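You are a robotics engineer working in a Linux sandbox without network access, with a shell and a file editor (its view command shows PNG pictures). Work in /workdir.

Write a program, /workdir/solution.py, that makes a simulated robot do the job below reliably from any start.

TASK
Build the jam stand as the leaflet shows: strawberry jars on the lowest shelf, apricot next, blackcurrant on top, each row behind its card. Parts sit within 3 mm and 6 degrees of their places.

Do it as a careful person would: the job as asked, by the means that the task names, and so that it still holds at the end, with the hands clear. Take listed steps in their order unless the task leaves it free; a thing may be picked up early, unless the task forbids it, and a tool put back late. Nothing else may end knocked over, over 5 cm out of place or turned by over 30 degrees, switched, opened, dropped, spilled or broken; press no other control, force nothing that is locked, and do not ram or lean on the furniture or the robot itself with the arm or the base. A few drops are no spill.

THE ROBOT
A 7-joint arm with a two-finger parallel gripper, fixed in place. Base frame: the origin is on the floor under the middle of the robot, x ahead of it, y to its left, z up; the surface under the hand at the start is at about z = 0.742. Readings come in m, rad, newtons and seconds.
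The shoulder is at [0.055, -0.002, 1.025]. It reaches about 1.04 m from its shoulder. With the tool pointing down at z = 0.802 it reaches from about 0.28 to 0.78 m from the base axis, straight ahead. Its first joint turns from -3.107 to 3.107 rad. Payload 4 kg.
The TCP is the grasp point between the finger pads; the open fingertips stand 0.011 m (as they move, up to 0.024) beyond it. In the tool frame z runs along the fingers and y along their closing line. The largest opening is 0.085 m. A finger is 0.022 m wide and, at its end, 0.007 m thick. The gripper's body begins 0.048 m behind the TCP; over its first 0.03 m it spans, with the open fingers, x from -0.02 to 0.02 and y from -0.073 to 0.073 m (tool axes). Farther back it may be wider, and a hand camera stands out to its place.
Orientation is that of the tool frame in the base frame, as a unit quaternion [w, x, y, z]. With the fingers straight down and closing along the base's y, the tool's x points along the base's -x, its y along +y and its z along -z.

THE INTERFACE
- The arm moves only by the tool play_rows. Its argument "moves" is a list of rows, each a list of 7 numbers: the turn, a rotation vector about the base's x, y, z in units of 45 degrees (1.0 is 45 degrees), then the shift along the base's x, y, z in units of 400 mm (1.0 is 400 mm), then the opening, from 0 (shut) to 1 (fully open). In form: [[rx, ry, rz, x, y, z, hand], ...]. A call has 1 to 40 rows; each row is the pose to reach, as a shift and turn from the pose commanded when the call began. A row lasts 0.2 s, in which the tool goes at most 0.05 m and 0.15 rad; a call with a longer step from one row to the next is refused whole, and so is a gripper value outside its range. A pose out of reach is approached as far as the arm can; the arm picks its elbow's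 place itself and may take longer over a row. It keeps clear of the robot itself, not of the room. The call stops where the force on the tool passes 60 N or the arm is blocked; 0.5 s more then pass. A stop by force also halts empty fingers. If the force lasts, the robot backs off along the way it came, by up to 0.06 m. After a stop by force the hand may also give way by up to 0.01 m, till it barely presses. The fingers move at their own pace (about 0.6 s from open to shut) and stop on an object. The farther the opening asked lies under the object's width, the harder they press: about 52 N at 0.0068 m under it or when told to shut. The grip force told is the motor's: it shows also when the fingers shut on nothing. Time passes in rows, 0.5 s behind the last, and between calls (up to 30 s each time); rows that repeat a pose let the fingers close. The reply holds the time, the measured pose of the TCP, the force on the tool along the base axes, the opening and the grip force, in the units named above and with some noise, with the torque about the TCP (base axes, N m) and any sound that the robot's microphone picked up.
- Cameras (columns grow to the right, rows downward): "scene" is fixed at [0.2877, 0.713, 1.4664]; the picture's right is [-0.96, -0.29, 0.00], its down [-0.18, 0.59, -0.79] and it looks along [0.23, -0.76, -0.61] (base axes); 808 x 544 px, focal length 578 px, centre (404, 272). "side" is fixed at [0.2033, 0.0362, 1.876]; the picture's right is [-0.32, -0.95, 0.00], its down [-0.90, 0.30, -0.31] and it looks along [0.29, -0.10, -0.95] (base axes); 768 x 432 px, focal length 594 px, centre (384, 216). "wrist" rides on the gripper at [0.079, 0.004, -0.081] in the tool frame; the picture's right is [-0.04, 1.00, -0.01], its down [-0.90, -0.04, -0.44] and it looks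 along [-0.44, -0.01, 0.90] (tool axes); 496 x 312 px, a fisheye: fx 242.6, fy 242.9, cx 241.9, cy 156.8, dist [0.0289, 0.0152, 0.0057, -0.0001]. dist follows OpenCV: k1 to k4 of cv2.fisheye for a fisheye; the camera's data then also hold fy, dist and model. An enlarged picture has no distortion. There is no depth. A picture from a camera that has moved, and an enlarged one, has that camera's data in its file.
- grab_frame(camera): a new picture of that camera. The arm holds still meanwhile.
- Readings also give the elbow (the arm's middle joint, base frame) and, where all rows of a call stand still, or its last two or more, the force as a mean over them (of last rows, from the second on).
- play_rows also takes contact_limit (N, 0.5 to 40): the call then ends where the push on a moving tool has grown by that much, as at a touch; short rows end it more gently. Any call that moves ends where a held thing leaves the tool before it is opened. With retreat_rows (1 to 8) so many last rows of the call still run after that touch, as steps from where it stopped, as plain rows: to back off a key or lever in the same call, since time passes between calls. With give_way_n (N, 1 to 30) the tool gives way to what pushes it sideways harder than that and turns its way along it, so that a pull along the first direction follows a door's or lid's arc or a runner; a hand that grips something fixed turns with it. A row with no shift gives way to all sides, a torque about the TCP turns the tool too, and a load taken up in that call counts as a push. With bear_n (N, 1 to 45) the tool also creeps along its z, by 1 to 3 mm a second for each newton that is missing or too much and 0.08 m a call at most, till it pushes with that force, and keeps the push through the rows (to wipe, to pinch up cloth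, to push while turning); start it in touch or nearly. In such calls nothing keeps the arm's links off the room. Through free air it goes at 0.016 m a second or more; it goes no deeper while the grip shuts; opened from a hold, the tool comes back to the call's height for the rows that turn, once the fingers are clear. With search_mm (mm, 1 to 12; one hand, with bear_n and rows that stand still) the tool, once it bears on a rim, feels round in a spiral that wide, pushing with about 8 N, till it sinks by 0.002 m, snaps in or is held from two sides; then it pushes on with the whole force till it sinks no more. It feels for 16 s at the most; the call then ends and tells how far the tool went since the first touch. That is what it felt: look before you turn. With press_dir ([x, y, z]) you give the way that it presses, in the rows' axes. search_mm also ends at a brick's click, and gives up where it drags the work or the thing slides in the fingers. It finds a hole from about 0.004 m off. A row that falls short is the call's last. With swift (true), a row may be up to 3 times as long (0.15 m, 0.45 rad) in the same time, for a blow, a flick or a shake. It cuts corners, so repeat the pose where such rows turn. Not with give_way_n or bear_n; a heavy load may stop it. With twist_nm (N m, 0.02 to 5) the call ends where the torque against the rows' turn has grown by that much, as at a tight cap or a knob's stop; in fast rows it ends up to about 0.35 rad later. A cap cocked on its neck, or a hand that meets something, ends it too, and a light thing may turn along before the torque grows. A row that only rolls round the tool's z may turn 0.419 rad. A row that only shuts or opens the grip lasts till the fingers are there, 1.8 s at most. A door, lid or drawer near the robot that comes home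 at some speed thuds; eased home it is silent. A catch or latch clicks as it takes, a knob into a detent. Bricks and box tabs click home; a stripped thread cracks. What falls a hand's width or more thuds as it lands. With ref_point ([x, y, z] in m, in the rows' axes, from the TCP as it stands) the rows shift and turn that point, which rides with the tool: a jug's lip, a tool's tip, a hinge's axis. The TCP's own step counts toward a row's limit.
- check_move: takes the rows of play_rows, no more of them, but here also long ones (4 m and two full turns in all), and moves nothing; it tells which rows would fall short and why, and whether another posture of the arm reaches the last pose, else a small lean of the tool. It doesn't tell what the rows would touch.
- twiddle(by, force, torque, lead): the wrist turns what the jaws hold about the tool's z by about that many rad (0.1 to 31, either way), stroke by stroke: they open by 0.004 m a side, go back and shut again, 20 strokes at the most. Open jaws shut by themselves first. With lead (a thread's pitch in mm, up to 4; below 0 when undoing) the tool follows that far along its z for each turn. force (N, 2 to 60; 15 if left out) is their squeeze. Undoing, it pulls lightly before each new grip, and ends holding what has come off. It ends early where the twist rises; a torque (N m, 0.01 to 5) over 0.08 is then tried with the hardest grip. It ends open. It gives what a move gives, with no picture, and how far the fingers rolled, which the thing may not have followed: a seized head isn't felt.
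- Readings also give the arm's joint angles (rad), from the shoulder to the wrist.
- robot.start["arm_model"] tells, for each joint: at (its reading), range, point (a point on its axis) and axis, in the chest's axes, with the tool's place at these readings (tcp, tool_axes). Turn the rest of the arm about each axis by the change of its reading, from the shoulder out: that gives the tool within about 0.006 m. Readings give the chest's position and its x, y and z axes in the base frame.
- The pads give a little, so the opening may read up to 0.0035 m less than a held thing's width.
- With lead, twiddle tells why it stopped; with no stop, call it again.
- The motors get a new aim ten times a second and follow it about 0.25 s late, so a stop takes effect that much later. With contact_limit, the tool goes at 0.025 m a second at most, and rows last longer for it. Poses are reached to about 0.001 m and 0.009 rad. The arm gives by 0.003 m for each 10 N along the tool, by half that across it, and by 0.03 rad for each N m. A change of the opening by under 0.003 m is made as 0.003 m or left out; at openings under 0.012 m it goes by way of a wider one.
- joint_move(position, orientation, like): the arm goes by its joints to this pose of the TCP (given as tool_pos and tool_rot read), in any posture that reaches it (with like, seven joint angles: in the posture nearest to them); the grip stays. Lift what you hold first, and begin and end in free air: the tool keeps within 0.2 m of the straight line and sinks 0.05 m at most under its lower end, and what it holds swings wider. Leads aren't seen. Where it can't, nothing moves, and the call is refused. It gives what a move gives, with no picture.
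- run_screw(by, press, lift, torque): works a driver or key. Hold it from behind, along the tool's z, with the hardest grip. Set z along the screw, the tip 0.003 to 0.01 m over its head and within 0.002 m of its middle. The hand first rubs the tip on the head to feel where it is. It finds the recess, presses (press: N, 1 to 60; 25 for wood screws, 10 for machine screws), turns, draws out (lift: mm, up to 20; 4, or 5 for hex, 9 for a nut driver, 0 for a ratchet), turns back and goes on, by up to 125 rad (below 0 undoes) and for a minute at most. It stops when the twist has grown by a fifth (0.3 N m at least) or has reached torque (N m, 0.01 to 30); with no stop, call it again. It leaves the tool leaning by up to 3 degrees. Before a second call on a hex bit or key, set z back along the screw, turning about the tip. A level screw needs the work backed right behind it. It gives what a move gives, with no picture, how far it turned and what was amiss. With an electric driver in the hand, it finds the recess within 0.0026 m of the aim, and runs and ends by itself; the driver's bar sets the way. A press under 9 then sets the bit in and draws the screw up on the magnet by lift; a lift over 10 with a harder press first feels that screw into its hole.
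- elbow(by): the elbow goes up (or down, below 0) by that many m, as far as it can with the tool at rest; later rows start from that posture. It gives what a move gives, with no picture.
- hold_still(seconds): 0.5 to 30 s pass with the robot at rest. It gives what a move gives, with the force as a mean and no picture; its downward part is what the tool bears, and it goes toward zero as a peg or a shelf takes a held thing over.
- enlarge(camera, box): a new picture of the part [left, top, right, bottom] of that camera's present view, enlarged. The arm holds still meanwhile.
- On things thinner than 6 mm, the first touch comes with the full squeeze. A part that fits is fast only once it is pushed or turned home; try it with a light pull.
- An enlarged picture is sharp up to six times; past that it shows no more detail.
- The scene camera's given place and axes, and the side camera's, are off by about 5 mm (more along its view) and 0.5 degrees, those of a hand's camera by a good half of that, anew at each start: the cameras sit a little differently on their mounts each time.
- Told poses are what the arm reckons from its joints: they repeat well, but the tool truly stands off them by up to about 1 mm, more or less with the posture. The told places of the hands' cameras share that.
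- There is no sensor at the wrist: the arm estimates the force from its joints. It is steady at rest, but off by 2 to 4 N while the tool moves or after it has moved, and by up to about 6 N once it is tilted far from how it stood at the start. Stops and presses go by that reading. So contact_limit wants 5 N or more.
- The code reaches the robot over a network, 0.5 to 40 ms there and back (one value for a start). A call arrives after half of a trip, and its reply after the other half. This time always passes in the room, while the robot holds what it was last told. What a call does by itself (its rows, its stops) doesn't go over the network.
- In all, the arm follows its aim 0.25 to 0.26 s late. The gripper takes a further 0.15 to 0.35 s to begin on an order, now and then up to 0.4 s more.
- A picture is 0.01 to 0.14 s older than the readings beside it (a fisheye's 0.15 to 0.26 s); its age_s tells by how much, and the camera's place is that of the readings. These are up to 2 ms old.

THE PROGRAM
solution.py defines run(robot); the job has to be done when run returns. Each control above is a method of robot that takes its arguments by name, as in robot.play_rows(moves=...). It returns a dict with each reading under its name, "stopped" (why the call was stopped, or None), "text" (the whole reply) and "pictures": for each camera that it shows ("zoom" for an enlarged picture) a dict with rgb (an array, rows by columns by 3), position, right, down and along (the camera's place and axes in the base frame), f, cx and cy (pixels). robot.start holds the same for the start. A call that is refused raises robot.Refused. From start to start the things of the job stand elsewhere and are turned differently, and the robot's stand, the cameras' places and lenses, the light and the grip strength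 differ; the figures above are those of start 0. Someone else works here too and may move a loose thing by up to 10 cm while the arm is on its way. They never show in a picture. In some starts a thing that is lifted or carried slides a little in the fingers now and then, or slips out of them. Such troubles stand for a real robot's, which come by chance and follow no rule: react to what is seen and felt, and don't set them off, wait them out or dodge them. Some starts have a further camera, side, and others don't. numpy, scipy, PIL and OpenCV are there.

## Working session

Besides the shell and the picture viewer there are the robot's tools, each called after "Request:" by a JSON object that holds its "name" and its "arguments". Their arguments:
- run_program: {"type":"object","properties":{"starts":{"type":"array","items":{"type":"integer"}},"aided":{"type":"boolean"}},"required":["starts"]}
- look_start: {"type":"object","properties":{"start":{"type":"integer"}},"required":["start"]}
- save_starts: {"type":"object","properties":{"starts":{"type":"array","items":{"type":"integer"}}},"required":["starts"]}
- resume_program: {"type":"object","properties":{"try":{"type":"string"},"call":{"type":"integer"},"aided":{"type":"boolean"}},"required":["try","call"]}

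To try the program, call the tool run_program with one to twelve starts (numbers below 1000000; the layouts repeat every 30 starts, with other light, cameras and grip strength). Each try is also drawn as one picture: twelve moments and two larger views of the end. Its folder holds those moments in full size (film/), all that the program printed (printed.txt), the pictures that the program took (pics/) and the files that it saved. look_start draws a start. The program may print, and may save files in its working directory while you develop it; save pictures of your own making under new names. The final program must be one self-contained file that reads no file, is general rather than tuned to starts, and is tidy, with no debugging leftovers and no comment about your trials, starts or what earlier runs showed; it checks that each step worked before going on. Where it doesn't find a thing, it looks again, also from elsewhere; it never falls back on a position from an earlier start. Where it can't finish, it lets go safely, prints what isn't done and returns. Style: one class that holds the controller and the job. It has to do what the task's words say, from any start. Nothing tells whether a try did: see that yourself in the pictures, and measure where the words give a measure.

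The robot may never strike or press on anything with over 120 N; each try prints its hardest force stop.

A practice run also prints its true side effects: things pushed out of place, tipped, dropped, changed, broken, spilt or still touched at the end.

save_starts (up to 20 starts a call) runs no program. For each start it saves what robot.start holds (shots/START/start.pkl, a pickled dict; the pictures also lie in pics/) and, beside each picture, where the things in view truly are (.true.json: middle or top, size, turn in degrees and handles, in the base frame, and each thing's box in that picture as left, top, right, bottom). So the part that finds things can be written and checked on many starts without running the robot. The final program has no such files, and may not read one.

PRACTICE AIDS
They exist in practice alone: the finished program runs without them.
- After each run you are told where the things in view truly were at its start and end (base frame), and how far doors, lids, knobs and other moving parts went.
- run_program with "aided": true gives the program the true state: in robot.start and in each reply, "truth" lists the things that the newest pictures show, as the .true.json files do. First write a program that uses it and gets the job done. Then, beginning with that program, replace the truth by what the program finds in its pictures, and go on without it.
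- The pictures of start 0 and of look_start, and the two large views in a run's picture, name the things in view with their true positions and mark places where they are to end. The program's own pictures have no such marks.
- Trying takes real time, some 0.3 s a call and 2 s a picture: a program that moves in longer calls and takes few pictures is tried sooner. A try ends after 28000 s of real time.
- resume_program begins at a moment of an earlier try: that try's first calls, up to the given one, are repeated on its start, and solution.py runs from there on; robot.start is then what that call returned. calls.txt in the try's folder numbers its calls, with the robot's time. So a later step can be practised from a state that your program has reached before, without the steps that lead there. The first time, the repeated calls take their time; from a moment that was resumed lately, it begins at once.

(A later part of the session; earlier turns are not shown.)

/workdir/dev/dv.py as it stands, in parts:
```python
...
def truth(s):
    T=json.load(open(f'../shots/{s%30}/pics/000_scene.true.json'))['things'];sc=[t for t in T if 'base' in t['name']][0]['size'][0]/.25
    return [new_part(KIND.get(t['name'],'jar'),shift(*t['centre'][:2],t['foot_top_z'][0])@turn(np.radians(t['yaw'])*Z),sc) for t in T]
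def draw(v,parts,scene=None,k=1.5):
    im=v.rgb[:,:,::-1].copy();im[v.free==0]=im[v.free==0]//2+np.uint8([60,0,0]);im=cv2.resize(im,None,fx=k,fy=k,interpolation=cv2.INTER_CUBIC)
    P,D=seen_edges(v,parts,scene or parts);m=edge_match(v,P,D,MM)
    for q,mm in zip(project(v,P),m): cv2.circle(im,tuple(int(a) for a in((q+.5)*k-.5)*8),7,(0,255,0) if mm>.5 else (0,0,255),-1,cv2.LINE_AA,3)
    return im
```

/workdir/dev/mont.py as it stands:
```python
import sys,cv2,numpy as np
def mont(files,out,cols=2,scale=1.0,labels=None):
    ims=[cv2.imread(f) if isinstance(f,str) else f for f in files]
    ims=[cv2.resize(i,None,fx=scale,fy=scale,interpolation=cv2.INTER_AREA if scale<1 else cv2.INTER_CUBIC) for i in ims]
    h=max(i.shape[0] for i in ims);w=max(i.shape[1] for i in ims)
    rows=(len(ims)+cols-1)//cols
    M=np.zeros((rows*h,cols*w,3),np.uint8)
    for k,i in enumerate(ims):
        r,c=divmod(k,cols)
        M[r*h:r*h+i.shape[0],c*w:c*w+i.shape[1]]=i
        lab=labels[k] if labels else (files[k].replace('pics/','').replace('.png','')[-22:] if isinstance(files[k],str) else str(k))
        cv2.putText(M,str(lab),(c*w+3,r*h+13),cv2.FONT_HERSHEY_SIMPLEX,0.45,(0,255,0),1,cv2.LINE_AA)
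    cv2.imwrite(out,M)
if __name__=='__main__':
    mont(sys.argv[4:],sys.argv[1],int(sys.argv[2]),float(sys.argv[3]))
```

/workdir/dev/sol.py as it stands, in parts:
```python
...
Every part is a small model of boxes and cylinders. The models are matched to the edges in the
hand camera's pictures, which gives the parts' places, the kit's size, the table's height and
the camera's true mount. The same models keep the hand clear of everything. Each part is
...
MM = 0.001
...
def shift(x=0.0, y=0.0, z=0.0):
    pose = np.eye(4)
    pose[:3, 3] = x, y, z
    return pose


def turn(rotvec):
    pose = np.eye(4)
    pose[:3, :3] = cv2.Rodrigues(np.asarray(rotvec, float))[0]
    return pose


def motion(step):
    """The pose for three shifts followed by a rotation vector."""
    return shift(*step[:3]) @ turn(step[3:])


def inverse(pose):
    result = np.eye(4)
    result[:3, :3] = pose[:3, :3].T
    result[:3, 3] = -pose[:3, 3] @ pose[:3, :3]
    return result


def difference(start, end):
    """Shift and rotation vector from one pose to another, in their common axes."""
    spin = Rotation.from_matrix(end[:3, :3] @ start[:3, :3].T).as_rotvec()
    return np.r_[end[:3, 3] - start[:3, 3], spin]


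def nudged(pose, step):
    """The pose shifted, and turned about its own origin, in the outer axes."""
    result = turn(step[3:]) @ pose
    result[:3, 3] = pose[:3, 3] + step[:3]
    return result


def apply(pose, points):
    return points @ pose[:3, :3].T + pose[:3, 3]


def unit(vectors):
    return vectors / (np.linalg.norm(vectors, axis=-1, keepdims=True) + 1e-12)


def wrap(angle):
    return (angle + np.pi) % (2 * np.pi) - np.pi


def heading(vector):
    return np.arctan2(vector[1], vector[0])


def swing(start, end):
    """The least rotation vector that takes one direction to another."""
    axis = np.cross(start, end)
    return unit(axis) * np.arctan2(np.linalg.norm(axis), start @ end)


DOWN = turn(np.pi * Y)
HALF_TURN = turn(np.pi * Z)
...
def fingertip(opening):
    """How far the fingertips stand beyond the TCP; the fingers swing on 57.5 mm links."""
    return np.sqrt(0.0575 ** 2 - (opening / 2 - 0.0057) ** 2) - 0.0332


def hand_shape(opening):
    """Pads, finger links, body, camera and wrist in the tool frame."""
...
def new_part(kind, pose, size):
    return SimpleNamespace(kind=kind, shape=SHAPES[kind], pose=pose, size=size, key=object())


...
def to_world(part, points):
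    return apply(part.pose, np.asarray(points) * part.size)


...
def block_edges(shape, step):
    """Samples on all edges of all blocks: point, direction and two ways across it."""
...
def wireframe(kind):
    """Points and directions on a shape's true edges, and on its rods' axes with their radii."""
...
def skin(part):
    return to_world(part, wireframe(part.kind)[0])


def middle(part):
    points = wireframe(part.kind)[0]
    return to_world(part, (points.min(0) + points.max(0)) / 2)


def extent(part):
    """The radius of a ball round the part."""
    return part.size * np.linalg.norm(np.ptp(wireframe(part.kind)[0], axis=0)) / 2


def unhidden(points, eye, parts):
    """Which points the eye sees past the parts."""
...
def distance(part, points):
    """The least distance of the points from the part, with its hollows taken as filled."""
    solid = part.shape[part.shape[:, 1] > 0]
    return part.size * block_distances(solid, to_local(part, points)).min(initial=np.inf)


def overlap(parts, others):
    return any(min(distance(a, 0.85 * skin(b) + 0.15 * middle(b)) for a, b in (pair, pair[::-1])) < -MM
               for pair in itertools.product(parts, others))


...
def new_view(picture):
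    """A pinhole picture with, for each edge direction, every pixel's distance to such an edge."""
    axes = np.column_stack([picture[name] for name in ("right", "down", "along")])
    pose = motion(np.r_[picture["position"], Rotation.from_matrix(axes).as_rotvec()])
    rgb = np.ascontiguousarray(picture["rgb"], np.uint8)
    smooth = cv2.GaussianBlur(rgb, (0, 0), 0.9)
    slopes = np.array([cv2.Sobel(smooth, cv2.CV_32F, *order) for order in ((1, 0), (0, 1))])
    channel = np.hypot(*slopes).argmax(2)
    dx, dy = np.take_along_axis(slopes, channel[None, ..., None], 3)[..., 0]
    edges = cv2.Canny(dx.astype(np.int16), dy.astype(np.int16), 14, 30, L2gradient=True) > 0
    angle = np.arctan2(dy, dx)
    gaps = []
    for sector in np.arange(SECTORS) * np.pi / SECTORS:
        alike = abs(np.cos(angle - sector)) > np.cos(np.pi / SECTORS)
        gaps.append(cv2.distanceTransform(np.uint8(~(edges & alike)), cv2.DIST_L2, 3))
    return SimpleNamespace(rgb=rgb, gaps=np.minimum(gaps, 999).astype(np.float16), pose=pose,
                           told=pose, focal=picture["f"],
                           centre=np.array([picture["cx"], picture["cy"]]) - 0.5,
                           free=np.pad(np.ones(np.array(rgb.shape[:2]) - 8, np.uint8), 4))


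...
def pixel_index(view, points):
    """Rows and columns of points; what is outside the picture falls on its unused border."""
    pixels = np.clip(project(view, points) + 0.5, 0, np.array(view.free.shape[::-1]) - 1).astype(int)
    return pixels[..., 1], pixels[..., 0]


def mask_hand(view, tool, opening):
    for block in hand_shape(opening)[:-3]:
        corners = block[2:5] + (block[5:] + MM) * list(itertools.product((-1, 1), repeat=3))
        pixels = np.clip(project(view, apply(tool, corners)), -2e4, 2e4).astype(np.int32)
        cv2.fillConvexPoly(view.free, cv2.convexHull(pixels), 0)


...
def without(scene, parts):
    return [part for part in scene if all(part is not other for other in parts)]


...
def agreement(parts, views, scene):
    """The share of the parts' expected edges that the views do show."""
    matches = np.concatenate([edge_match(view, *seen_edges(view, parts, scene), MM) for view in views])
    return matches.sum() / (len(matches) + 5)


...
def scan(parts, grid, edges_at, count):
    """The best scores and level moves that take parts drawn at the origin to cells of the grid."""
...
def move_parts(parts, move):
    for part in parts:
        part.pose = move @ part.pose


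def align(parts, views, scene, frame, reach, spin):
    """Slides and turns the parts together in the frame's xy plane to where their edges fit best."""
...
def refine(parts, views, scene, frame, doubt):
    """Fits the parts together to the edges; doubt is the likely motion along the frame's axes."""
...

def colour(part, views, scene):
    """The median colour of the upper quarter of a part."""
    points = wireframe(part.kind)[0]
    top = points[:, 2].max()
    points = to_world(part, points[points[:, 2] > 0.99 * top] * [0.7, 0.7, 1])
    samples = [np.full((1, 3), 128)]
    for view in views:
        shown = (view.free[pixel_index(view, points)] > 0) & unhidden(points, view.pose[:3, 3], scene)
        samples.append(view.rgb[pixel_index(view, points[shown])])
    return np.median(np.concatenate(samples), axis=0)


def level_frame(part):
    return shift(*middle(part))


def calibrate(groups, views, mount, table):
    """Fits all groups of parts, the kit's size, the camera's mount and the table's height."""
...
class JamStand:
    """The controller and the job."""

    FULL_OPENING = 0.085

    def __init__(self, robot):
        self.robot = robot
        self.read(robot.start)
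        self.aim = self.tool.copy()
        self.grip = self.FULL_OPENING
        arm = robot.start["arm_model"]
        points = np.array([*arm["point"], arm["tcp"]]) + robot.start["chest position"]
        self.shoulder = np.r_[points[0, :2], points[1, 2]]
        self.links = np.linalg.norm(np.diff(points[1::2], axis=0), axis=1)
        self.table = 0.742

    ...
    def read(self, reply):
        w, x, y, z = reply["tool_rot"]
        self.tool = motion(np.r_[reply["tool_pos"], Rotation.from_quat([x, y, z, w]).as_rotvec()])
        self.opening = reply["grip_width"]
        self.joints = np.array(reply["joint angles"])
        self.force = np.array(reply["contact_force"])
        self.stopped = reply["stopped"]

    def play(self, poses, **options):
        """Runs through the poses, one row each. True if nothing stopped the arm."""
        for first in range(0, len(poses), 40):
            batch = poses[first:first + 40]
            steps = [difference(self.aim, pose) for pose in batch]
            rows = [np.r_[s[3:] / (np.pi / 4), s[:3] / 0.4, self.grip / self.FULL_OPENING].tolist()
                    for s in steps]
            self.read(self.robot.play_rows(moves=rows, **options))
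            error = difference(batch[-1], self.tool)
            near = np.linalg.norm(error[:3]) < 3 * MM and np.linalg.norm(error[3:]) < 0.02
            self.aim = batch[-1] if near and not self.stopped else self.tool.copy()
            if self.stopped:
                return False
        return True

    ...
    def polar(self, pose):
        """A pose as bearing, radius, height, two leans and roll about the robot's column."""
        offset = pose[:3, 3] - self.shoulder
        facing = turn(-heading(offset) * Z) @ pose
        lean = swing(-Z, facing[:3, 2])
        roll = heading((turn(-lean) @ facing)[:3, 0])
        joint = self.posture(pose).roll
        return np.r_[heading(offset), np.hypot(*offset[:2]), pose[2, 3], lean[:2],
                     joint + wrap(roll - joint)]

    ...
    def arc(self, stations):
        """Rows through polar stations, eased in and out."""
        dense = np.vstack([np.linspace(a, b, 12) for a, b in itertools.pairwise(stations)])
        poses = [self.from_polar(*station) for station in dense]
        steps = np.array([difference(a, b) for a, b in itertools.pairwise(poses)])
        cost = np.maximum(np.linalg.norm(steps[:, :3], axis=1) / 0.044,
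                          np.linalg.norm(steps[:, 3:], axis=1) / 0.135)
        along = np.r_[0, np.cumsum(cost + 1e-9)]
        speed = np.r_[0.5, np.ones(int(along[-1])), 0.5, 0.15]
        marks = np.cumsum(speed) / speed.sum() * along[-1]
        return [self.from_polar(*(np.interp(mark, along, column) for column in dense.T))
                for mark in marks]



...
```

```bash
cd /workdir/dev; cat > p3_motion.py <<'E'


# -------------------------------------------------------------------------------- the kit

FLAVOURS = ("strawberry", "apricot", "blackcurrant")
IN_RACK = [("post", (-95, 0, 5)), ("post", (-45, 0, 5)),
           ("card", (44, 22, 11)), ("card", (12, -22, 11)), ("card", (76, -22, 11))]
LEVEL = np.array([5 * MM, 5 * MM, 0, 0, 0, 0.05])
SPINS = [turn(angle * Z) for angle in np.radians(np.arange(0, 360, 15))]
SYMMETRIES = {"side": SPINS[:1], "shelf": SPINS[:1], "jar": SPINS, "card": SPINS[::12],
              "post": SPINS, "sign": SPINS[::12]}
WIDTHS = {"side": 14.7 * MM, "shelf": 58.2 * MM, "jar": 39.8 * MM, "card": 3.9 * MM,
          "post": 12 * MM, "sign": 21.8 * MM}
# Where the pads may take a part: along its length, height, and how much worse that is.
GRIP_POINTS = {"side": [(19, 48, 0), (38, 58, 0.6), (42, 72, 1.2), (0, 48, 1), (58, 74, 2.5)],
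               "shelf": [(x, z, abs(x) / 20 + (z - 15) / 3) for x in range(-60, 61, 15) for z in (15, 19)],
               "jar": [(0, 31, 0), (0, 37, 0.7)],
               "card": [(x, z, abs(abs(x) - 27) / 4 + (z - 26) / 6)
                        for x in (-31, -29, -27, -25, 25, 27, 29, 31) for z in (26, 29)],
               "post": [(0, 132, 0), (0, 150, 0.5)],
               "sign": [(x, 30, abs(x) / 20) for x in (0, -25, 25)]}
PAD = 12 * MM


def grips(part):
    """Ways to hold a part: the cost, the grip point, and the tool's pose in the part's frame."""
    across = turn(-np.pi / 2 * Z * (part.kind == "side")) if part.kind != "side" else turn(np.pi / 2 * Z)
    back = shift(z=PAD - fingertip(WIDTHS[part.kind] * part.size))
    flips = SPINS[::12] if len(SYMMETRIES[part.kind]) == 1 else SPINS[:1]
    for (x, z, cost), pitch, flip in itertools.product(GRIP_POINTS[part.kind], range(-50, 51, 10), flips):
        pads = across @ shift(x * MM * part.size, 0, (z * MM - PAD) * part.size + PAD)
        yield (cost + abs(pitch) / 25, pads[:3, 3],
               pads @ flip @ turn(np.radians(pitch) * Y) @ DOWN @ back)


def posed(part, pose):
    return SimpleNamespace(**{**vars(part), "pose": pose})


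def clearance(tool, opening, scene, load=None):
    """How near the hand and its load come to the parts, up to 40 mm."""
    hand = SimpleNamespace(shape=hand_shape(opening), pose=tool, size=1.0)
    bodies = [(hand, apply(tool, hand_skin(round(opening, 3))))] + ([(load, skin(load))] if load else [])
    least = 40 * MM
    for (body, points), part in itertools.product(bodies, scene):
        centre, radius = middle(part), extent(part)
        if distance(body, centre[None]) < radius + least:
            near = points[np.linalg.norm(points - centre, axis=1) < radius + least]
            least = min(least, distance(part, near), distance(body, skin(part)))
    return least


@functools.cache
def hand_skin(opening):
    shape = hand_shape(opening)
    return np.r_[block_edges(shape[[0, 1, 5, 6]], 8 * MM), block_edges(shape, 25 * MM)][:, 0]


class Trouble(Exception):
    """A step did not work."""


class JamStand:
    """The controller and the job."""

    FULL_OPENING = 0.085

    def __init__(self, robot):
        self.robot = robot
        self.read(robot.start)
        self.aim = self.tool.copy()
        self.grip = self.FULL_OPENING
        arm = robot.start["arm_model"]
        points = np.array([*arm["point"], arm["tcp"]]) + robot.start["chest position"]
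        self.shoulder = np.r_[points[0, :2], points[1, 2]]
        self.links = np.linalg.norm(np.diff(points[1::2], axis=0), axis=1)
        self.table, self.size = 0.742, 1.0
        self.mount, self.brackets = np.eye(4), []
        self.scene, self.seats = [], []
        self.load = self.held = None

    # ------------------------------------------------------------------------- the arm

    def read(self, reply):
        w, x, y, z = reply["tool_rot"]
        self.tool = motion(np.r_[reply["tool_pos"], Rotation.from_quat([x, y, z, w]).as_rotvec()])
        self.opening = reply["grip_width"]
        self.joints = np.array(reply["joint angles"])
        self.force = np.array(reply["contact_force"])
        self.stopped = reply["stopped"]

    def play(self, poses, **options):
        """Runs through the poses, one row each. True if nothing stopped the arm."""
        for first in range(0, len(poses), 40):
            batch = poses[first:first + 40]
            steps = [difference(self.aim, pose) for pose in batch]
            rows = [np.r_[s[3:] / (np.pi / 4), s[:3] / 0.4, self.grip / self.FULL_OPENING].tolist()
                    for s in steps]
            self.read(self.robot.play_rows(moves=rows, **options))
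            error = difference(batch[-1], self.tool)
            near = np.linalg.norm(error[:3]) < 4 * MM and np.linalg.norm(error[3:]) < 0.025
            self.aim = batch[-1] if near and not self.stopped else self.tool.copy()
            if self.stopped or not near:
                say('  stop', self.stopped, error * 1000)  # DEV
                return False
        return True

    def slide(self, pose, pace=25 * MM, **options):
        """Goes straight to the pose, by about pace each row."""
        step = difference(self.aim, pose)
        count = int(max(np.linalg.norm(step[:3]) / pace, np.linalg.norm(step[3:]) / 0.1)) + 1
        return self.play([nudged(self.aim, step * (k + 1) / count) for k in range(count)], **options)

    def set_grip(self, opening):
        self.grip = float(np.clip(opening, 0, self.FULL_OPENING))
        self.play([self.aim])

    def settle(self):
        self.read(self.robot.hold_still(seconds=0.5))

    def trim(self, pose):
        """Goes to the pose and takes out what error the arm's 1 mm and half-degree steps can."""
        self.slide(pose)
        for _ in range(2):
            self.settle()
            steps = np.repeat([MM, np.radians(0.5)], 3)
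            error = difference(np.eye(4), inverse(self.tool) @ pose) / steps
            say('  trim', error)  # DEV
            if abs(error).max() < 0.7:
                break
            self.slide(self.aim @ motion(np.rint(error) * (abs(error) > 0.6) * steps))

    def posture(self, pose):
        """The arm at this pose with its elbow up: stretch, wrist bend and roll."""
        upper, fore, hand = self.links
        wrist = pose[:3, 3] - hand * pose[:3, 2] - self.shoulder
        stretch = np.linalg.norm(wrist)
        dip = np.arccos(np.clip((fore ** 2 + stretch ** 2 - upper ** 2) / (2 * fore * stretch), -1, 1))
        forearm = turn(unit(np.cross(Z, wrist)) * dip)[:3, :3] @ unit(wrist)
        bend = swing(forearm, pose[:3, 2])
        return SimpleNamespace(stretch=stretch, radius=np.hypot(*wrist[:2]), bend=np.linalg.norm(bend),
                               roll=np.arctan2(bend @ pose[:3, 0], -bend @ pose[:3, 1]))

    def strain(self, pose):
        """0 for an easy pose, 1 at the end of the arm's reach."""
        arm = self.posture(pose)
        return max(0, (arm.stretch - 0.69) / 0.04, (0.27 - arm.stretch) / 0.025, (0.2 - arm.radius) / 0.04,
                   (arm.bend - 1.75) / 0.2, (0.45 - arm.bend) / 0.25, (abs(arm.roll) - 2.45) / 0.35)

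    def polar(self, pose):
        """A pose as bearing, radius, height, two leans and roll about the robot's column."""
        offset = pose[:3, 3] - self.shoulder
        facing = turn(-heading(offset) * Z) @ pose
        lean = swing(-Z, facing[:3, 2])
        roll = heading((turn(-lean) @ facing)[:3, 0])
        joint = self.posture(pose).roll
        return np.r_[heading(offset), np.hypot(*offset[:2]), pose[2, 3], lean[:2],
                     joint + wrap(roll - joint)]

    def from_polar(self, bearing, radius, height, lean_x=0.0, lean_y=0.0, roll=0.0):
        return (shift(*self.shoulder[:2], height) @ turn(bearing * Z) @ shift(radius)
                @ turn([lean_x, lean_y, 0]) @ turn((roll + np.pi) * Z) @ DOWN)

    def arc(self, stations):
        """Rows through polar stations, eased in and out."""
        dense = np.vstack([np.linspace(a, b, 12) for a, b in itertools.pairwise(stations)])
        poses = [self.from_polar(*station) for station in dense]
        steps = np.array([difference(a, b) for a, b in itertools.pairwise(poses)])
        cost = np.maximum(np.linalg.norm(steps[:, :3], axis=1) / 0.044,
                          np.linalg.norm(steps[:, 3:], axis=1) / 0.135)
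        along = np.r_[0, np.cumsum(cost + 1e-9)]
        speed = np.r_[0.5, np.ones(int(along[-1])), 0.5, 0.15]
        marks = np.cumsum(speed) / speed.sum() * along[-1]
        return [self.from_polar(*(np.interp(mark, along, column) for column in dense.T))
                for mark in marks]

    def raised(self, station, height):
        """The station at least that high, drawn in as far as the arm's reach asks."""
        station = np.r_[station[:2], max(station[2], height), station[3:]]
        while self.posture(self.from_polar(*station)).stretch > 0.731 and station[1] > 0.3:
            station[1] -= 3 * MM
        return station

    def room(self, pose):
        load = self.load and posed(self.load, pose @ self.held)
        return clearance(pose, max(self.grip, self.opening), without(self.scene, [self.load]), load)

    def route(self, pose):
        """The lowest way to the pose that keeps the hand and its load well clear of everything."""
        start, end = self.polar(self.aim), self.polar(pose)
        wanted = min(30 * MM, self.room(self.aim) - MM, self.room(pose) - MM)
        options = []
        for height in min(start[2], end[2]) + np.arange(0, 0.34, 0.02):
            rows = self.arc([start, self.raised(start, height), self.raised(end, height), end])
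            spare = np.inf
            for row in rows:
                away = min(np.linalg.norm(difference(row, stop) * [1, 1, 0, 0.1, 0.1, 0.1])
                           for stop in (self.aim, pose))
                spare = min(spare, self.room(row) - min(30 * MM, wanted + away / 2))
                if spare < -25 * MM:
                    break
            if spare >= 0:
                return rows
            options.append((spare + height / 100, rows))
        return max(options, key=lambda option: option[0])[1]

    def travel(self, pose):
        for attempt in range(3):
            if attempt or abs(self.joints[2]) > 0.8:
                self.read(self.robot.elbow(by=0.4))
            if self.play(self.route(pose)):
                return
            self.check_load()
        raise Trouble("the arm could not get through")

    def check_load(self):
        if self.load and self.opening < max(WIDTHS[self.load.kind] * self.size - 5 * MM, 0.6 * MM):
            raise Trouble(f"the {self.load.kind} is not in the hand")
E
cat > p4_see.py <<'E'

    # ------------------------------------------------------------------------- looking

    def look(self):
        """A picture from the hand at rest; the camera's told place also steadies the tool's pose."""
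        self.settle()
        view = new_view(self.robot.enlarge(camera="wrist", box=[92, 0, 404, 312])["pictures"]["zoom"])
        self.brackets.append(difference(np.eye(4), inverse(self.tool) @ view.told))
        self.tool = view.told @ inverse(motion(np.mean(self.brackets, axis=0)))
        view.pose = view.told @ self.mount
        mask_hand(view, self.tool, self.opening)
        return view

    def tour(self):
        """Pictures of the whole table: outward from an inner ring, then back along an outer one."""
        camera = self.robot.start["pictures"]["scene"]
        eye, along = np.array(camera["position"]), np.array(camera["along"])
        bearing = heading(eye + along * (self.table - eye[2]) / along[2] - self.shoulder)
        here = self.polar(self.aim)
        way, roll = np.copysign(1, bearing - here[0]), np.copysign(2.6, here[5])
        inner = [(bearing + way * angle, 0.38, 1.08, 0, lean, roll)
                 for angle, lean in ((-0.75, 0), (-0.25, 0.3), (0.25, 0.3), (0.75, 0))]
        outer = [(bearing + way * angle, 0.62, 1.08, 0, -0.4, -way * angle / 2)
                 for angle in (0.7, 0.23, -0.23, -0.7)]
        views = []
        for station in inner + outer:
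            self.travel(self.from_polar(*station))
            views.append(self.look())
        return views

    def chart(self, views, low=(-0.1, -0.8), high=(0.98, 1.0)):
        """A grid over part of the table, with the views' level edges at any height."""
        grid = np.stack(np.meshgrid(*map(np.arange, low, high, (4 * MM, 4 * MM)), indexing="ij"), axis=2)
        return SimpleNamespace(views=views, grid=grid,
                               edges_at=functools.cache(functools.partial(level_edges, views, grid)))

    def pattern(self, kind):
        """A part as it stands on the table at the origin; the rack comes with its contents."""
        if kind == "leaflet":
            return [new_part(kind, shift(z=self.table) @ turn(-np.pi / 6 * X), 1.0)]
        part = new_part(kind, shift(z=self.table), self.size)
        return [part] + [new_part(name, shift(*to_world(part, np.array(at) * MM)), self.size)
                         for name, at in IN_RACK if kind == "rack"]

    def find(self, pattern, chart, scene, count=1):
        """Copies of the pattern at the free places where it fits best, each with its agreement."""
        found = []
        for _, move in scan(pattern, chart.grid, chart.edges_at, 80):
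            group = [posed(part, move @ part.pose) for part in pattern]
            if overlap(group, scene):
                continue
            if group[0].kind == "leaflet":
                if move[:3, 1] @ (move[:3, 3] - self.shoulder) < 0:
                    move_parts(group, move @ HALF_TURN @ inverse(move))
                align(group, chart.views, scene, shift(*move[:3, 3]), 50 * MM, 0.05)
            align(group, chart.views, scene, level_frame(group[0]), 7 * MM, 0.06)
            refine(group, chart.views, scene, level_frame(group[0]), LEVEL)
            found.append((agreement(group, chart.views, scene), group))
            if len(found) == count + 4:
                break
        chosen = []
        for score, group in sorted(found, key=lambda entry: -entry[0]):
            if len(chosen) < count and not any(overlap(group, other) for _, other in chosen):
                chosen.append((score, group))
        say('find', pattern[0].kind, np.array([c[0] for c in chosen]), np.sort([f[0] for f in found])[::-1][count:])  # DEV
        return chosen

    def find_base(self, views):
        """Finds the base, and with it the kit's size, the table's height and the camera's mount."""
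        chart = self.chart(views)
        _, move = max((scan([new_part("base", shift(z=self.table), size)], chart.grid, chart.edges_at, 1)[0]
                       for size in (0.94, 1.0, 1.06)), key=lambda entry: entry[0])
        guesses = [new_part("base", move @ shift(z=self.table + rise * MM), size)
                   for rise in (-10, -5, 0, 5, 10) for size in np.arange(0.91, 1.11, 0.03)]
        for guess in guesses:
            align([guess], views, [], level_frame(guess), 6 * MM, 0.03)
        base = max(guesses, key=lambda guess: agreement([guess], views, []))
        self.mount, self.table = calibrate([[base]], views, np.eye(4), base.pose[2, 3])
        self.size = base.size
        return base

    def survey(self, views):
        """Finds every part of the kit, and the rack and the leaflet."""
        groups = [[self.find_base(views)]]
        say('base', self.table, self.size, difference(np.eye(4), self.mount) * 1000)  # DEV
        chart = self.chart(views)
        for kind, count in (("shelf", 3), ("side", 2), ("rack", 1), ("sign", 1), ("jar", 9)):
            found = self.find(self.pattern(kind), chart, sum(groups, []), count)
            if sum(score > 0.5 for score, _ in found) < count:
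                raise Trouble(f"a {kind} was not found")
            groups += [group for _, group in found]
        self.mount, self.table = calibrate(groups, views, self.mount, self.table)
        self.size = groups[0][0].size
        say('all', self.table, self.size, difference(np.eye(4), self.mount) * 1000)  # DEV
        self.scene = sum(groups, [])
        self.scene += [group[0] for score, group in self.find(self.pattern("leaflet"), chart, self.scene)]
        for kind in ("jar", "card"):
            parts = sorted((part for part in self.scene if part.kind == kind),
                           key=lambda part: hue(part, views, self.scene))
            say(kind, 'hues', np.array([hue(part, views, self.scene) for part in parts]))  # DEV
            for rank, part in enumerate(parts):
                part.flavour = FLAVOURS[3 * rank // len(parts) - 1]

    def locate(self, parts, view, reach=6 * MM):
        """Fits parts that stand together to the view. False if they are not about there."""
        before = [part.pose for part in parts]
        frame = level_frame(parts[0])
        align(parts, [view], self.scene, frame, reach, min(0.1, reach / extent(parts[0])))
        refine(parts, [view], self.scene, frame, LEVEL)
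        score = agreement(parts, [view], self.scene)
        say('  locate', parts[0].kind, len(parts), round(score, 2), difference(before[0], parts[0].pose)[[0, 1, 5]] * 1000)  # DEV
        if score < 0.45:
            for part, pose in zip(parts, before):
                part.pose = pose
        return score >= 0.45

    def gauge(self, view):
        """Where the view shows the load in the hand; it can only move between the pads."""
        self.load.pose = self.tool @ self.held
        pads = self.tool @ shift(z=PAD) @ turn(np.pi / 2 * X)
        align([self.load], [view], self.scene, pads, 6 * MM, 0.08)
        refine([self.load], [view], self.scene, pads, [3 * MM, 3 * MM, 0.5 * MM, 0.01, 0.01, 0.05])
        score = agreement([self.load], [view], self.scene)
        seen = inverse(self.tool) @ self.load.pose
        say('  gauge', round(score, 2), difference(self.held, seen) * 1000)  # DEV
        return seen
E
cat > p5_job.py <<'E'

    # ------------------------------------------------------------------------ planning

    def lay_out_seats(self):
        """The leaflet's steps: what goes where on which earlier parts, and how deep it sinks in."""
        def seat(kind, supports, at, depth, flavour=None):
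            self.seats.append(SimpleNamespace(kind=kind, supports=supports, at=np.array(at) * MM,
                                              depth=depth * MM * self.size, flavour=flavour, part=None))
            return self.seats[-1]

        base = seat("base", [], (0, 0, 0), 0)
        base.part = self.scene[0]
        sides = [seat("side", [base], (x, -8, 8), 10) for x in (-103, 103)]
        shelves = [seat("shelf", sides, (0, 60 * i - 60, 30 + 28 * i), 12.3) for i in range(3)]
        for (shelf, flavour), x in itertools.product(zip(shelves, FLAVOURS), (0, -62, 62)):
            seat("jar", [shelf], (x, 5.5, 4.5), 9.5, flavour)
        for shelf, flavour in zip(shelves, FLAVOURS):
            seat("card", [shelf], (0, -22.5, 3), 11, flavour)
        posts = [seat("post", [base], (x, 98, 8), 24) for x in (-70, 70)]
        seat("sign", posts, (0, 0, 150), 20)

    def goal(self, seat):
        """The pose that the seat's part is to have, by where its supports now stand."""
        anchors = np.array([to_world(support.part, seat.at) for support in seat.supports])
        along = anchors[1] - anchors[0] if len(anchors) == 2 else seat.supports[0].part.pose[:3, 0]
        return shift(*anchors.mean(0)) @ turn(heading(along) * Z)

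    def stances(self, part, pose, pads, grasp, lift):
        """Reachable and roomy ways for the hand to hold the part so, with the part at the pose."""
        opening = WIDTHS[part.kind] * self.size + 4 * MM
        others, result = without(self.scene, [part]), []
        for spin in SYMMETRIES[part.kind]:
            for cant in np.radians([0, 2, -2, 4, -4, 6, -6]):
                lean = spin @ shift(*pads) @ turn(cant * grasp[:3, 0]) @ shift(*-pads)
                tool = pose @ lean @ grasp
                strain = max(self.strain(tool), self.strain(shift(z=lift) @ tool))
                if tool[2, 2] < -0.55 and strain < 1:
                    room = clearance(tool, opening, others)
                    floor = apply(tool, hand_skin(round(opening, 3)))[:, 2].min() - self.table
                    if room > -MM and floor > 2 * MM:
                        cost = 2 * strain + 40 * abs(cant) + 6 * np.exp(-room / (3 * MM))
                        result.append(SimpleNamespace(cost=cost, spin=spin, lean=lean, room=room,
                                                      roll=self.polar(tool)[5]))
                    break
        return result

    def plan(self, part, goal):
        """The best way to take the part where it is and to hold it at the goal."""
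        best, roll = SimpleNamespace(cost=np.inf), self.polar(self.aim)[5]
        for cost, pads, grasp in sorted(grips(part), key=lambda entry: entry[0]):
            if cost >= best.cost - 0.3:
                break
            picks = self.stances(part, part.pose, pads, grasp, 30 * MM)
            for pick, put in itertools.product(picks, picks and self.stances(part, goal, pads, grasp, 30 * MM)):
                total = cost + pick.cost + put.cost + 0.1 * abs(pick.roll - roll) + 0.15 * abs(put.roll - pick.roll)
                if total < best.cost:
                    best = SimpleNamespace(cost=total, part=part, pads=pads, grasp=grasp, pick=pick, put=put)
        return best

    # ------------------------------------------------------------------------- the job

    def stand(self):
        return [seat.part for seat in self.seats if seat.part]

    def above(self, pose, height):
        return self.from_polar(*self.raised(self.polar(pose), pose[2, 3] + height))

    def take(self, plan):
        part, width = plan.part, WIDTHS[plan.part.kind] * self.size
        self.grip = self.FULL_OPENING
        self.travel(self.above(part.pose @ plan.pick.lean @ plan.grasp, 0.1))
        before = part.pose
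        if not self.locate([part], self.look()):
            raise Trouble(f"the {part.kind} has been moved")
        if len(SYMMETRIES[part.kind]) > 2:
            part.pose = shift(*part.pose[:3, 3] - before[:3, 3]) @ before
        pose = part.pose @ plan.pick.lean @ plan.grasp
        self.grip = min(self.FULL_OPENING, width + 4 * MM + np.clip(plan.pick.room, MM, 12 * MM))
        over = skin(part)[:, 2].max() - pose[2, 3] + 32 * MM
        self.trim(self.above(pose, over))
        if not self.slide(shift(*(pose - self.tool)[:3, 3] * [0, 0, 1]) @ pose @ inverse(self.above(pose, over)) @ shift(z=over) @ self.aim, contact_limit=10):
            self.slide(shift(z=over) @ self.aim)
            raise Trouble(f"the fingers met something beside the {part.kind}")
        self.set_grip(width - 8 * MM)
        view = self.look()
        say('  closed', round(self.opening * 1000, 1), round(width * 1000, 1), difference(np.eye(4), inverse(self.tool) @ pose) * 1000)  # DEV
        self.load = part
        slip = difference(np.eye(4), inverse(self.tool) @ pose) * [1, 0, 1, 0, 1, 0]
        self.held = motion(slip) @ inverse(plan.grasp)
        self.check_load()
        seen = self.gauge(view)
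        plan.bias = difference(seen, self.held) * [1, 0, 1, 0, 1, 0]
        self.slide(shift(z=30 * MM) @ self.aim, 12 * MM)
        self.check_load()

    def put(self, plan, seat):
        part = plan.part
        self.travel(self.above(self.goal(seat) @ plan.put.lean @ inverse(self.held), seat.depth + 20 * MM))
        view = self.look()
        self.check_load()
        self.held = nudged(self.gauge(view), plan.bias)
        if not self.locate(self.stand(), view):
            raise Trouble("the stand has been moved")
        target = self.goal(seat) @ plan.put.lean @ inverse(self.held)
        self.trim(shift(z=seat.depth + 4 * MM) @ target)
        start = self.aim
        axes = self.goal(seat)[:3, :2]
        for offset in [(0, 0), (1, 0), (-1, 0), (0, 1), (0, -1), (1, 1), (-1, 1), (1, -1), (-1, -1)]:
            over = shift(*axes @ offset * MM) @ start
            if any(offset):
                self.slide(shift(z=over[2, 3] - self.aim[2, 3]) @ self.aim)
                self.slide(over)
            self.slide(shift(z=-seat.depth - 9 * MM) @ over, 3 * MM, contact_limit=7)
            left = (self.tool - target)[2, 3]
            say('  poke', offset, 'left', round(left * 1000, 1), 'err', difference(np.eye(4), inverse(target @ self.held) @ self.tool @ self.held) * 1000, self.force)  # DEV
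            if left < 3 * MM:
                break
        self.set_grip(WIDTHS[part.kind] * self.size + 4 * MM + np.clip(plan.put.room, 0, 8 * MM))
        self.load = None
        part.pose = self.goal(seat)
        seat.part = part
        self.slide(self.above(self.aim, skin(part)[:, 2].max() - self.aim[2, 3] + 35 * MM), 15 * MM)
        self.grip = self.FULL_OPENING
        self.slide(self.above(target, 0.12))
        view = self.look()
        self.locate(without(self.stand(), [part]), view)
        part.pose = self.goal(seat)
        self.locate([part], view)

    def build(self):
        self.survey(self.tour())
        self.lay_out_seats()
        for seat in self.seats[1:]:
            loose = [part for part in without(self.scene, self.stand())
                     if (part.kind, part.flavour) == (seat.kind, seat.flavour)]
            plan = min((self.plan(part, self.goal(seat)) for part in loose), key=lambda plan: plan.cost)
            say(seat.kind, seat.flavour, 'cost', round(plan.cost, 2), plan.pads * 1000, 'pitch', round(np.degrees(np.arccos(-plan.grasp[2, 2]))), 'room', round(plan.pick.room * 1000, 1), round(plan.put.room * 1000, 1))  # DEV
            self.take(plan)
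            self.put(plan, seat)


def run(robot):
    JamStand(robot).build()
E
python3 - <<'E'
s=open('p1_geometry.py').read()
s=s.replace("size=size, key=object())","size=size, flavour=None)")
open('p1_geometry.py','w').write(s)
s=open('p2_vision.py').read()
a=s.index('def colour(');b=s.index('def level_frame')
s=s[:a]+'''def hue(part, views, scene):
    """The hue of a part's top in radians: purple is below red at 0, orange above it."""
    points = wireframe(part.kind)[0]
    points = to_world(part, points[points[:, 2] > 0.99 * points[:, 2].max()] * [0.7, 0.4, 1])
    colours = []
    for view in views:
        shown = (view.free[pixel_index(view, points)] > 0) & unhidden(points, view.pose[:3, 3], scene)
        colours.append(view.rgb[pixel_index(view, points[shown])])
    return np.median(np.angle(np.concatenate(colours) @ np.exp(2j * np.pi / 3 * np.arange(3))))


'''+s[b:]
open('p2_vision.py','w').write(s)
s=open('p3_motion.py').read()
s=s.replace('''turn(-np.pi / 2 * Z * (part.kind == "side")) if part.kind != "side" else turn(np.pi / 2 * Z)''','''turn(np.pi / 2 * Z) if part.kind == "side" else np.eye(4)''')
open('p3_motion.py','w').write(s)
s=open('p5_job.py').read()
s=s.replace('''        self.trim(self.above(pose, over))
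        if not self.slide(shift(*(pose - self.tool)[:3, 3] * [0, 0, 1]) @ pose @ inverse(self.above(pose, over)) @ shift(z=over) @ self.aim, contact_limit=10):
            self.slide(shift(z=over) @ self.aim)
''','''        ready = self.above(pose, over)
        self.trim(ready)
        if not self.slide(pose @ inverse(ready) @ self.aim, contact_limit=10):
            self.slide(ready)
''')
open('p5_job.py','w').write(s)
E
cat > build.py <<'E'
import sys,os
os.chdir(os.path.dirname(os.path.abspath(__file__)))
s=''.join(open(f).read() for f in ['p1_geometry.py','p2_vision.py','p3_motion.py','p4_see.py','p5_job.py'])
SAY='''

np.set_printoptions(precision=2, suppress=True, linewidth=170)
REC = None
def say(*a):
    t = ' '.join(str(round(float(x), 4) if isinstance(x, (float, np.floating)) else x) for x in a)
    if REC is None: print(t)
    else: REC.lines.append('[%d %.0fs] %s' % (REC.n, REC.t, t))
'''
open('sol.py','w').write(s+SAY)
if not sys.argv[1:]:
    open('../solution.py','w').write(''.join(l for l in s.splitlines(True) if not l.rstrip().endswith('# DEV')))
elif sys.argv[1:]!=['lib']:
    open('../solution.py','w').write(s+SAY+''.join(open(f).read() for f in sys.argv[1:]))
E
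cat > hooks.py <<'E'


# ======================= development recorder (not part of the final program)
import pickle, traceback, time as _time
class Rec:
    def __init__(s, robot):
        s._r = robot; s.start = robot.start; s.Refused = robot.Refused; s.log = []; s.lines = []; s.states = {}; s.n = 0; s.t = 0; s._add('start', {}, robot.start)
    def _add(s, name, kw, r):
        q = dict(r); q['pictures'] = {c: {**p, 'rgb': None} for c, p in r['pictures'].items()}
        s.t = r.get('time', s.t); s.truth = r.get('truth')
        s.log.append((name, kw, q))
    def __getattr__(s, name):
        def call(**kw):
            r = getattr(s._r, name)(**kw); s.n += 1; s._add(name, kw, r); return r
        return call
_look = JamStand.look
def look(self, *a, **k):
    v = _look(self, *a, **k)
    REC.states[REC.n] = pickle.dumps({k: x for k, x in vars(self).items() if k not in ('robot', 'views')})
    return v
JamStand.look = look
_run = run
def run(robot):
    global REC
    REC = Rec(robot); t0 = _time.time()
    try: _run(REC)
    except Exception: print(traceback.format_exc()[-500:])
    pickle.dump(REC.log, open('log.pkl', 'wb')); pickle.dump(REC.states, open('states.pkl', 'wb'))
    open('trace.txt', 'w').write('\n'.join(REC.lines) + '\n')
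    print('real %.0f cpu %.0f' % (_time.time() - t0, _time.process_time()))
E
python3 build.py hooks.py
cat >> dv.py <<'E'
def job(L): return JamStand(SimpleNamespace(start=L[0][2]))
E
cat > t3.py <<'E'
from dv import *
for s in map(int,sys.argv[1:]):
    V,L=load(f'../runs/009_start{s}');V=V[1::3];j=job(L);t=time.time();j.survey(V);T=truth(s);b=T[0]
    print('true',b.pose[2,3],b.size,time.time()-t,np.array([min(np.linalg.norm(p.pose[:2,3]-q.pose[:2,3]) for p in j.scene if p.kind==q.kind) for q in T])*1000)
    mont([draw(v,j.scene,k=1) for v in V],f'a{s}.png',4,.8)
    pickle.dump({k:v for k,v in vars(j).items() if k!='robot'},open(f'state{s}.pkl','wb'))
E
export OMP_NUM_THREADS=1 OPENBLAS_NUM_THREADS=1; python3 t3.py 3 19 > o1.txt 2>&1 & python3 t3.py 6 >o2.txt 2>&1; wait; cat o1.txt o2.txt
```

```text
base 0.7417 1.0645 [-0.061  0.178  6.017 -3.446 -1.56   7.55 ]
find shelf [0.831 0.741 0.581] [0.372 0.336 0.266 0.209]
find side [0.862 0.743] [0.341 0.298 0.28  0.238]
find rack [0.558] [0.358 0.324 0.238 0.223]
find sign [0.454] [0.405 0.327 0.321 0.252]
Traceback (most recent call last):
  File "/workdir/dev/t3.py", line 3, in <module>
    V,L=load(f'../runs/009_start{s}');V=V[1::3];j=job(L);t=time.time();j.survey(V);T=truth(s);b=T[0]
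                                                                       ~~~~~~~~^^^
  File "/workdir/dev/sol.py", line 796, in survey
    raise Trouble(f"a {kind} was not found")
sol.Trouble: a sign was not found
base 0.7404 0.958 [ 1.783  0.025  4.802  7.444 -2.485 -4.913]
find shelf [0.678 0.62  0.593] [0.376 0.333 0.328 0.327]
find side [0.749 0.581] [0.461 0.4   0.203 0.197]
find rack [0.708] [0.3   0.264 0.241 0.222]
find sign [0.481] [0.335 0.29  0.284 0.283]
Traceback (most recent call last):
  File "/workdir/dev/t3.py", line 3, in <module>
    V,L=load(f'../runs/009_start{s}');V=V[1::3];j=job(L);t=time.time();j.survey(V);T=truth(s);b=T[0]
                                                                       ~~~~~~~~^^^
  File "/workdir/dev/sol.py", line 796, in survey
    raise Trouble(f"a {kind} was not found")
sol.Trouble: a sign was not found
```

```bash
cd /workdir/dev; export OMP_NUM_THREADS=1 OPENBLAS_NUM_THREADS=1; cat > t4.py <<'E'
from dv import *
for s in map(int,sys.argv[1:]):
    V,L=load(f'../runs/009_start{s}');V=V[1::3]
    for v in V:
        T=truth(s);T.sort(key=lambda p:p.kind!='base');p0=T[0].pose
        align(T,[v],[],level_frame(T[0]),12*MM,.02)
        for k in range(3): refine(T,[v],[],v.pose,[.005]*3+[.01]*3)
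        m=T[0].pose@inverse(p0);print(s,round(agreement(T,[v],[]),2),difference(np.eye(4),inverse(v.told)@inverse(m)@v.pose)*1000)
E
python3 t4.py 3 6 19
```

```text
3 0.78 [-1.615  3.502  5.779 -1.833 -1.372  4.411]
3 0.79 [-1.123  2.359  6.34  -3.137 -1.904  6.107]
3 0.88 [-0.688  3.416  6.099 -1.827 -2.062  7.714]
3 0.88 [-3.038  3.272  6.57  -2.465  2.212  9.246]
3 0.85 [ 0.336  1.954  5.905 -2.016 -5.313  7.819]
3 0.83 [-0.405  5.539  5.17   6.012 -4.63   4.35 ]
3 0.81 [ 0.4    3.504  5.348  1.717 -5.913  4.411]
3 0.68 [-3.329 11.661  2.127 22.727  6.32   8.14 ]
6 0.83 [-3.392  2.897  2.682  8.47   3.405 -2.457]
6 0.81 [-2.627  3.043  2.036 10.577  0.916 -4.563]
6 0.77 [-0.439  2.549  1.566  9.078 -3.868 -4.601]
6 0.77 [-3.288  1.631  1.499  4.976  1.93  -5.596]
6 0.64 [-5.156  2.296  0.807 10.218  5.09  -6.883]
6 0.79 [-5.139  2.463  2.349  8.586  1.955 -7.274]
6 0.82 [-3.464  1.353  3.047  5.681 -1.317 -4.539]
6 0.86 [  3.855   2.276  -2.024   8.511 -18.533  -2.045]
19 0.82 [-3.852 -1.588 -8.743  7.976  2.772 -1.991]
19 0.82 [-3.409 -2.437 -8.914  6.128  2.755 -1.286]
19 0.76 [-3.486 -4.323 -8.921  2.687  4.129  0.496]
19 0.74 [-3.43  -1.673 -8.975  7.815  3.301 -0.945]
19 0.75 [-2.885 -2.259 -8.282  6.972  1.511 -2.65 ]
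19 0.77 [-4.562 -1.387 -9.244  8.671  5.221 -1.392]
19 0.83 [-3.48   0.058 -9.72  11.809  2.983 -2.318]
19 0.77 [  4.312 -10.698 -11.334 -14.853 -14.666  -5.629]
```

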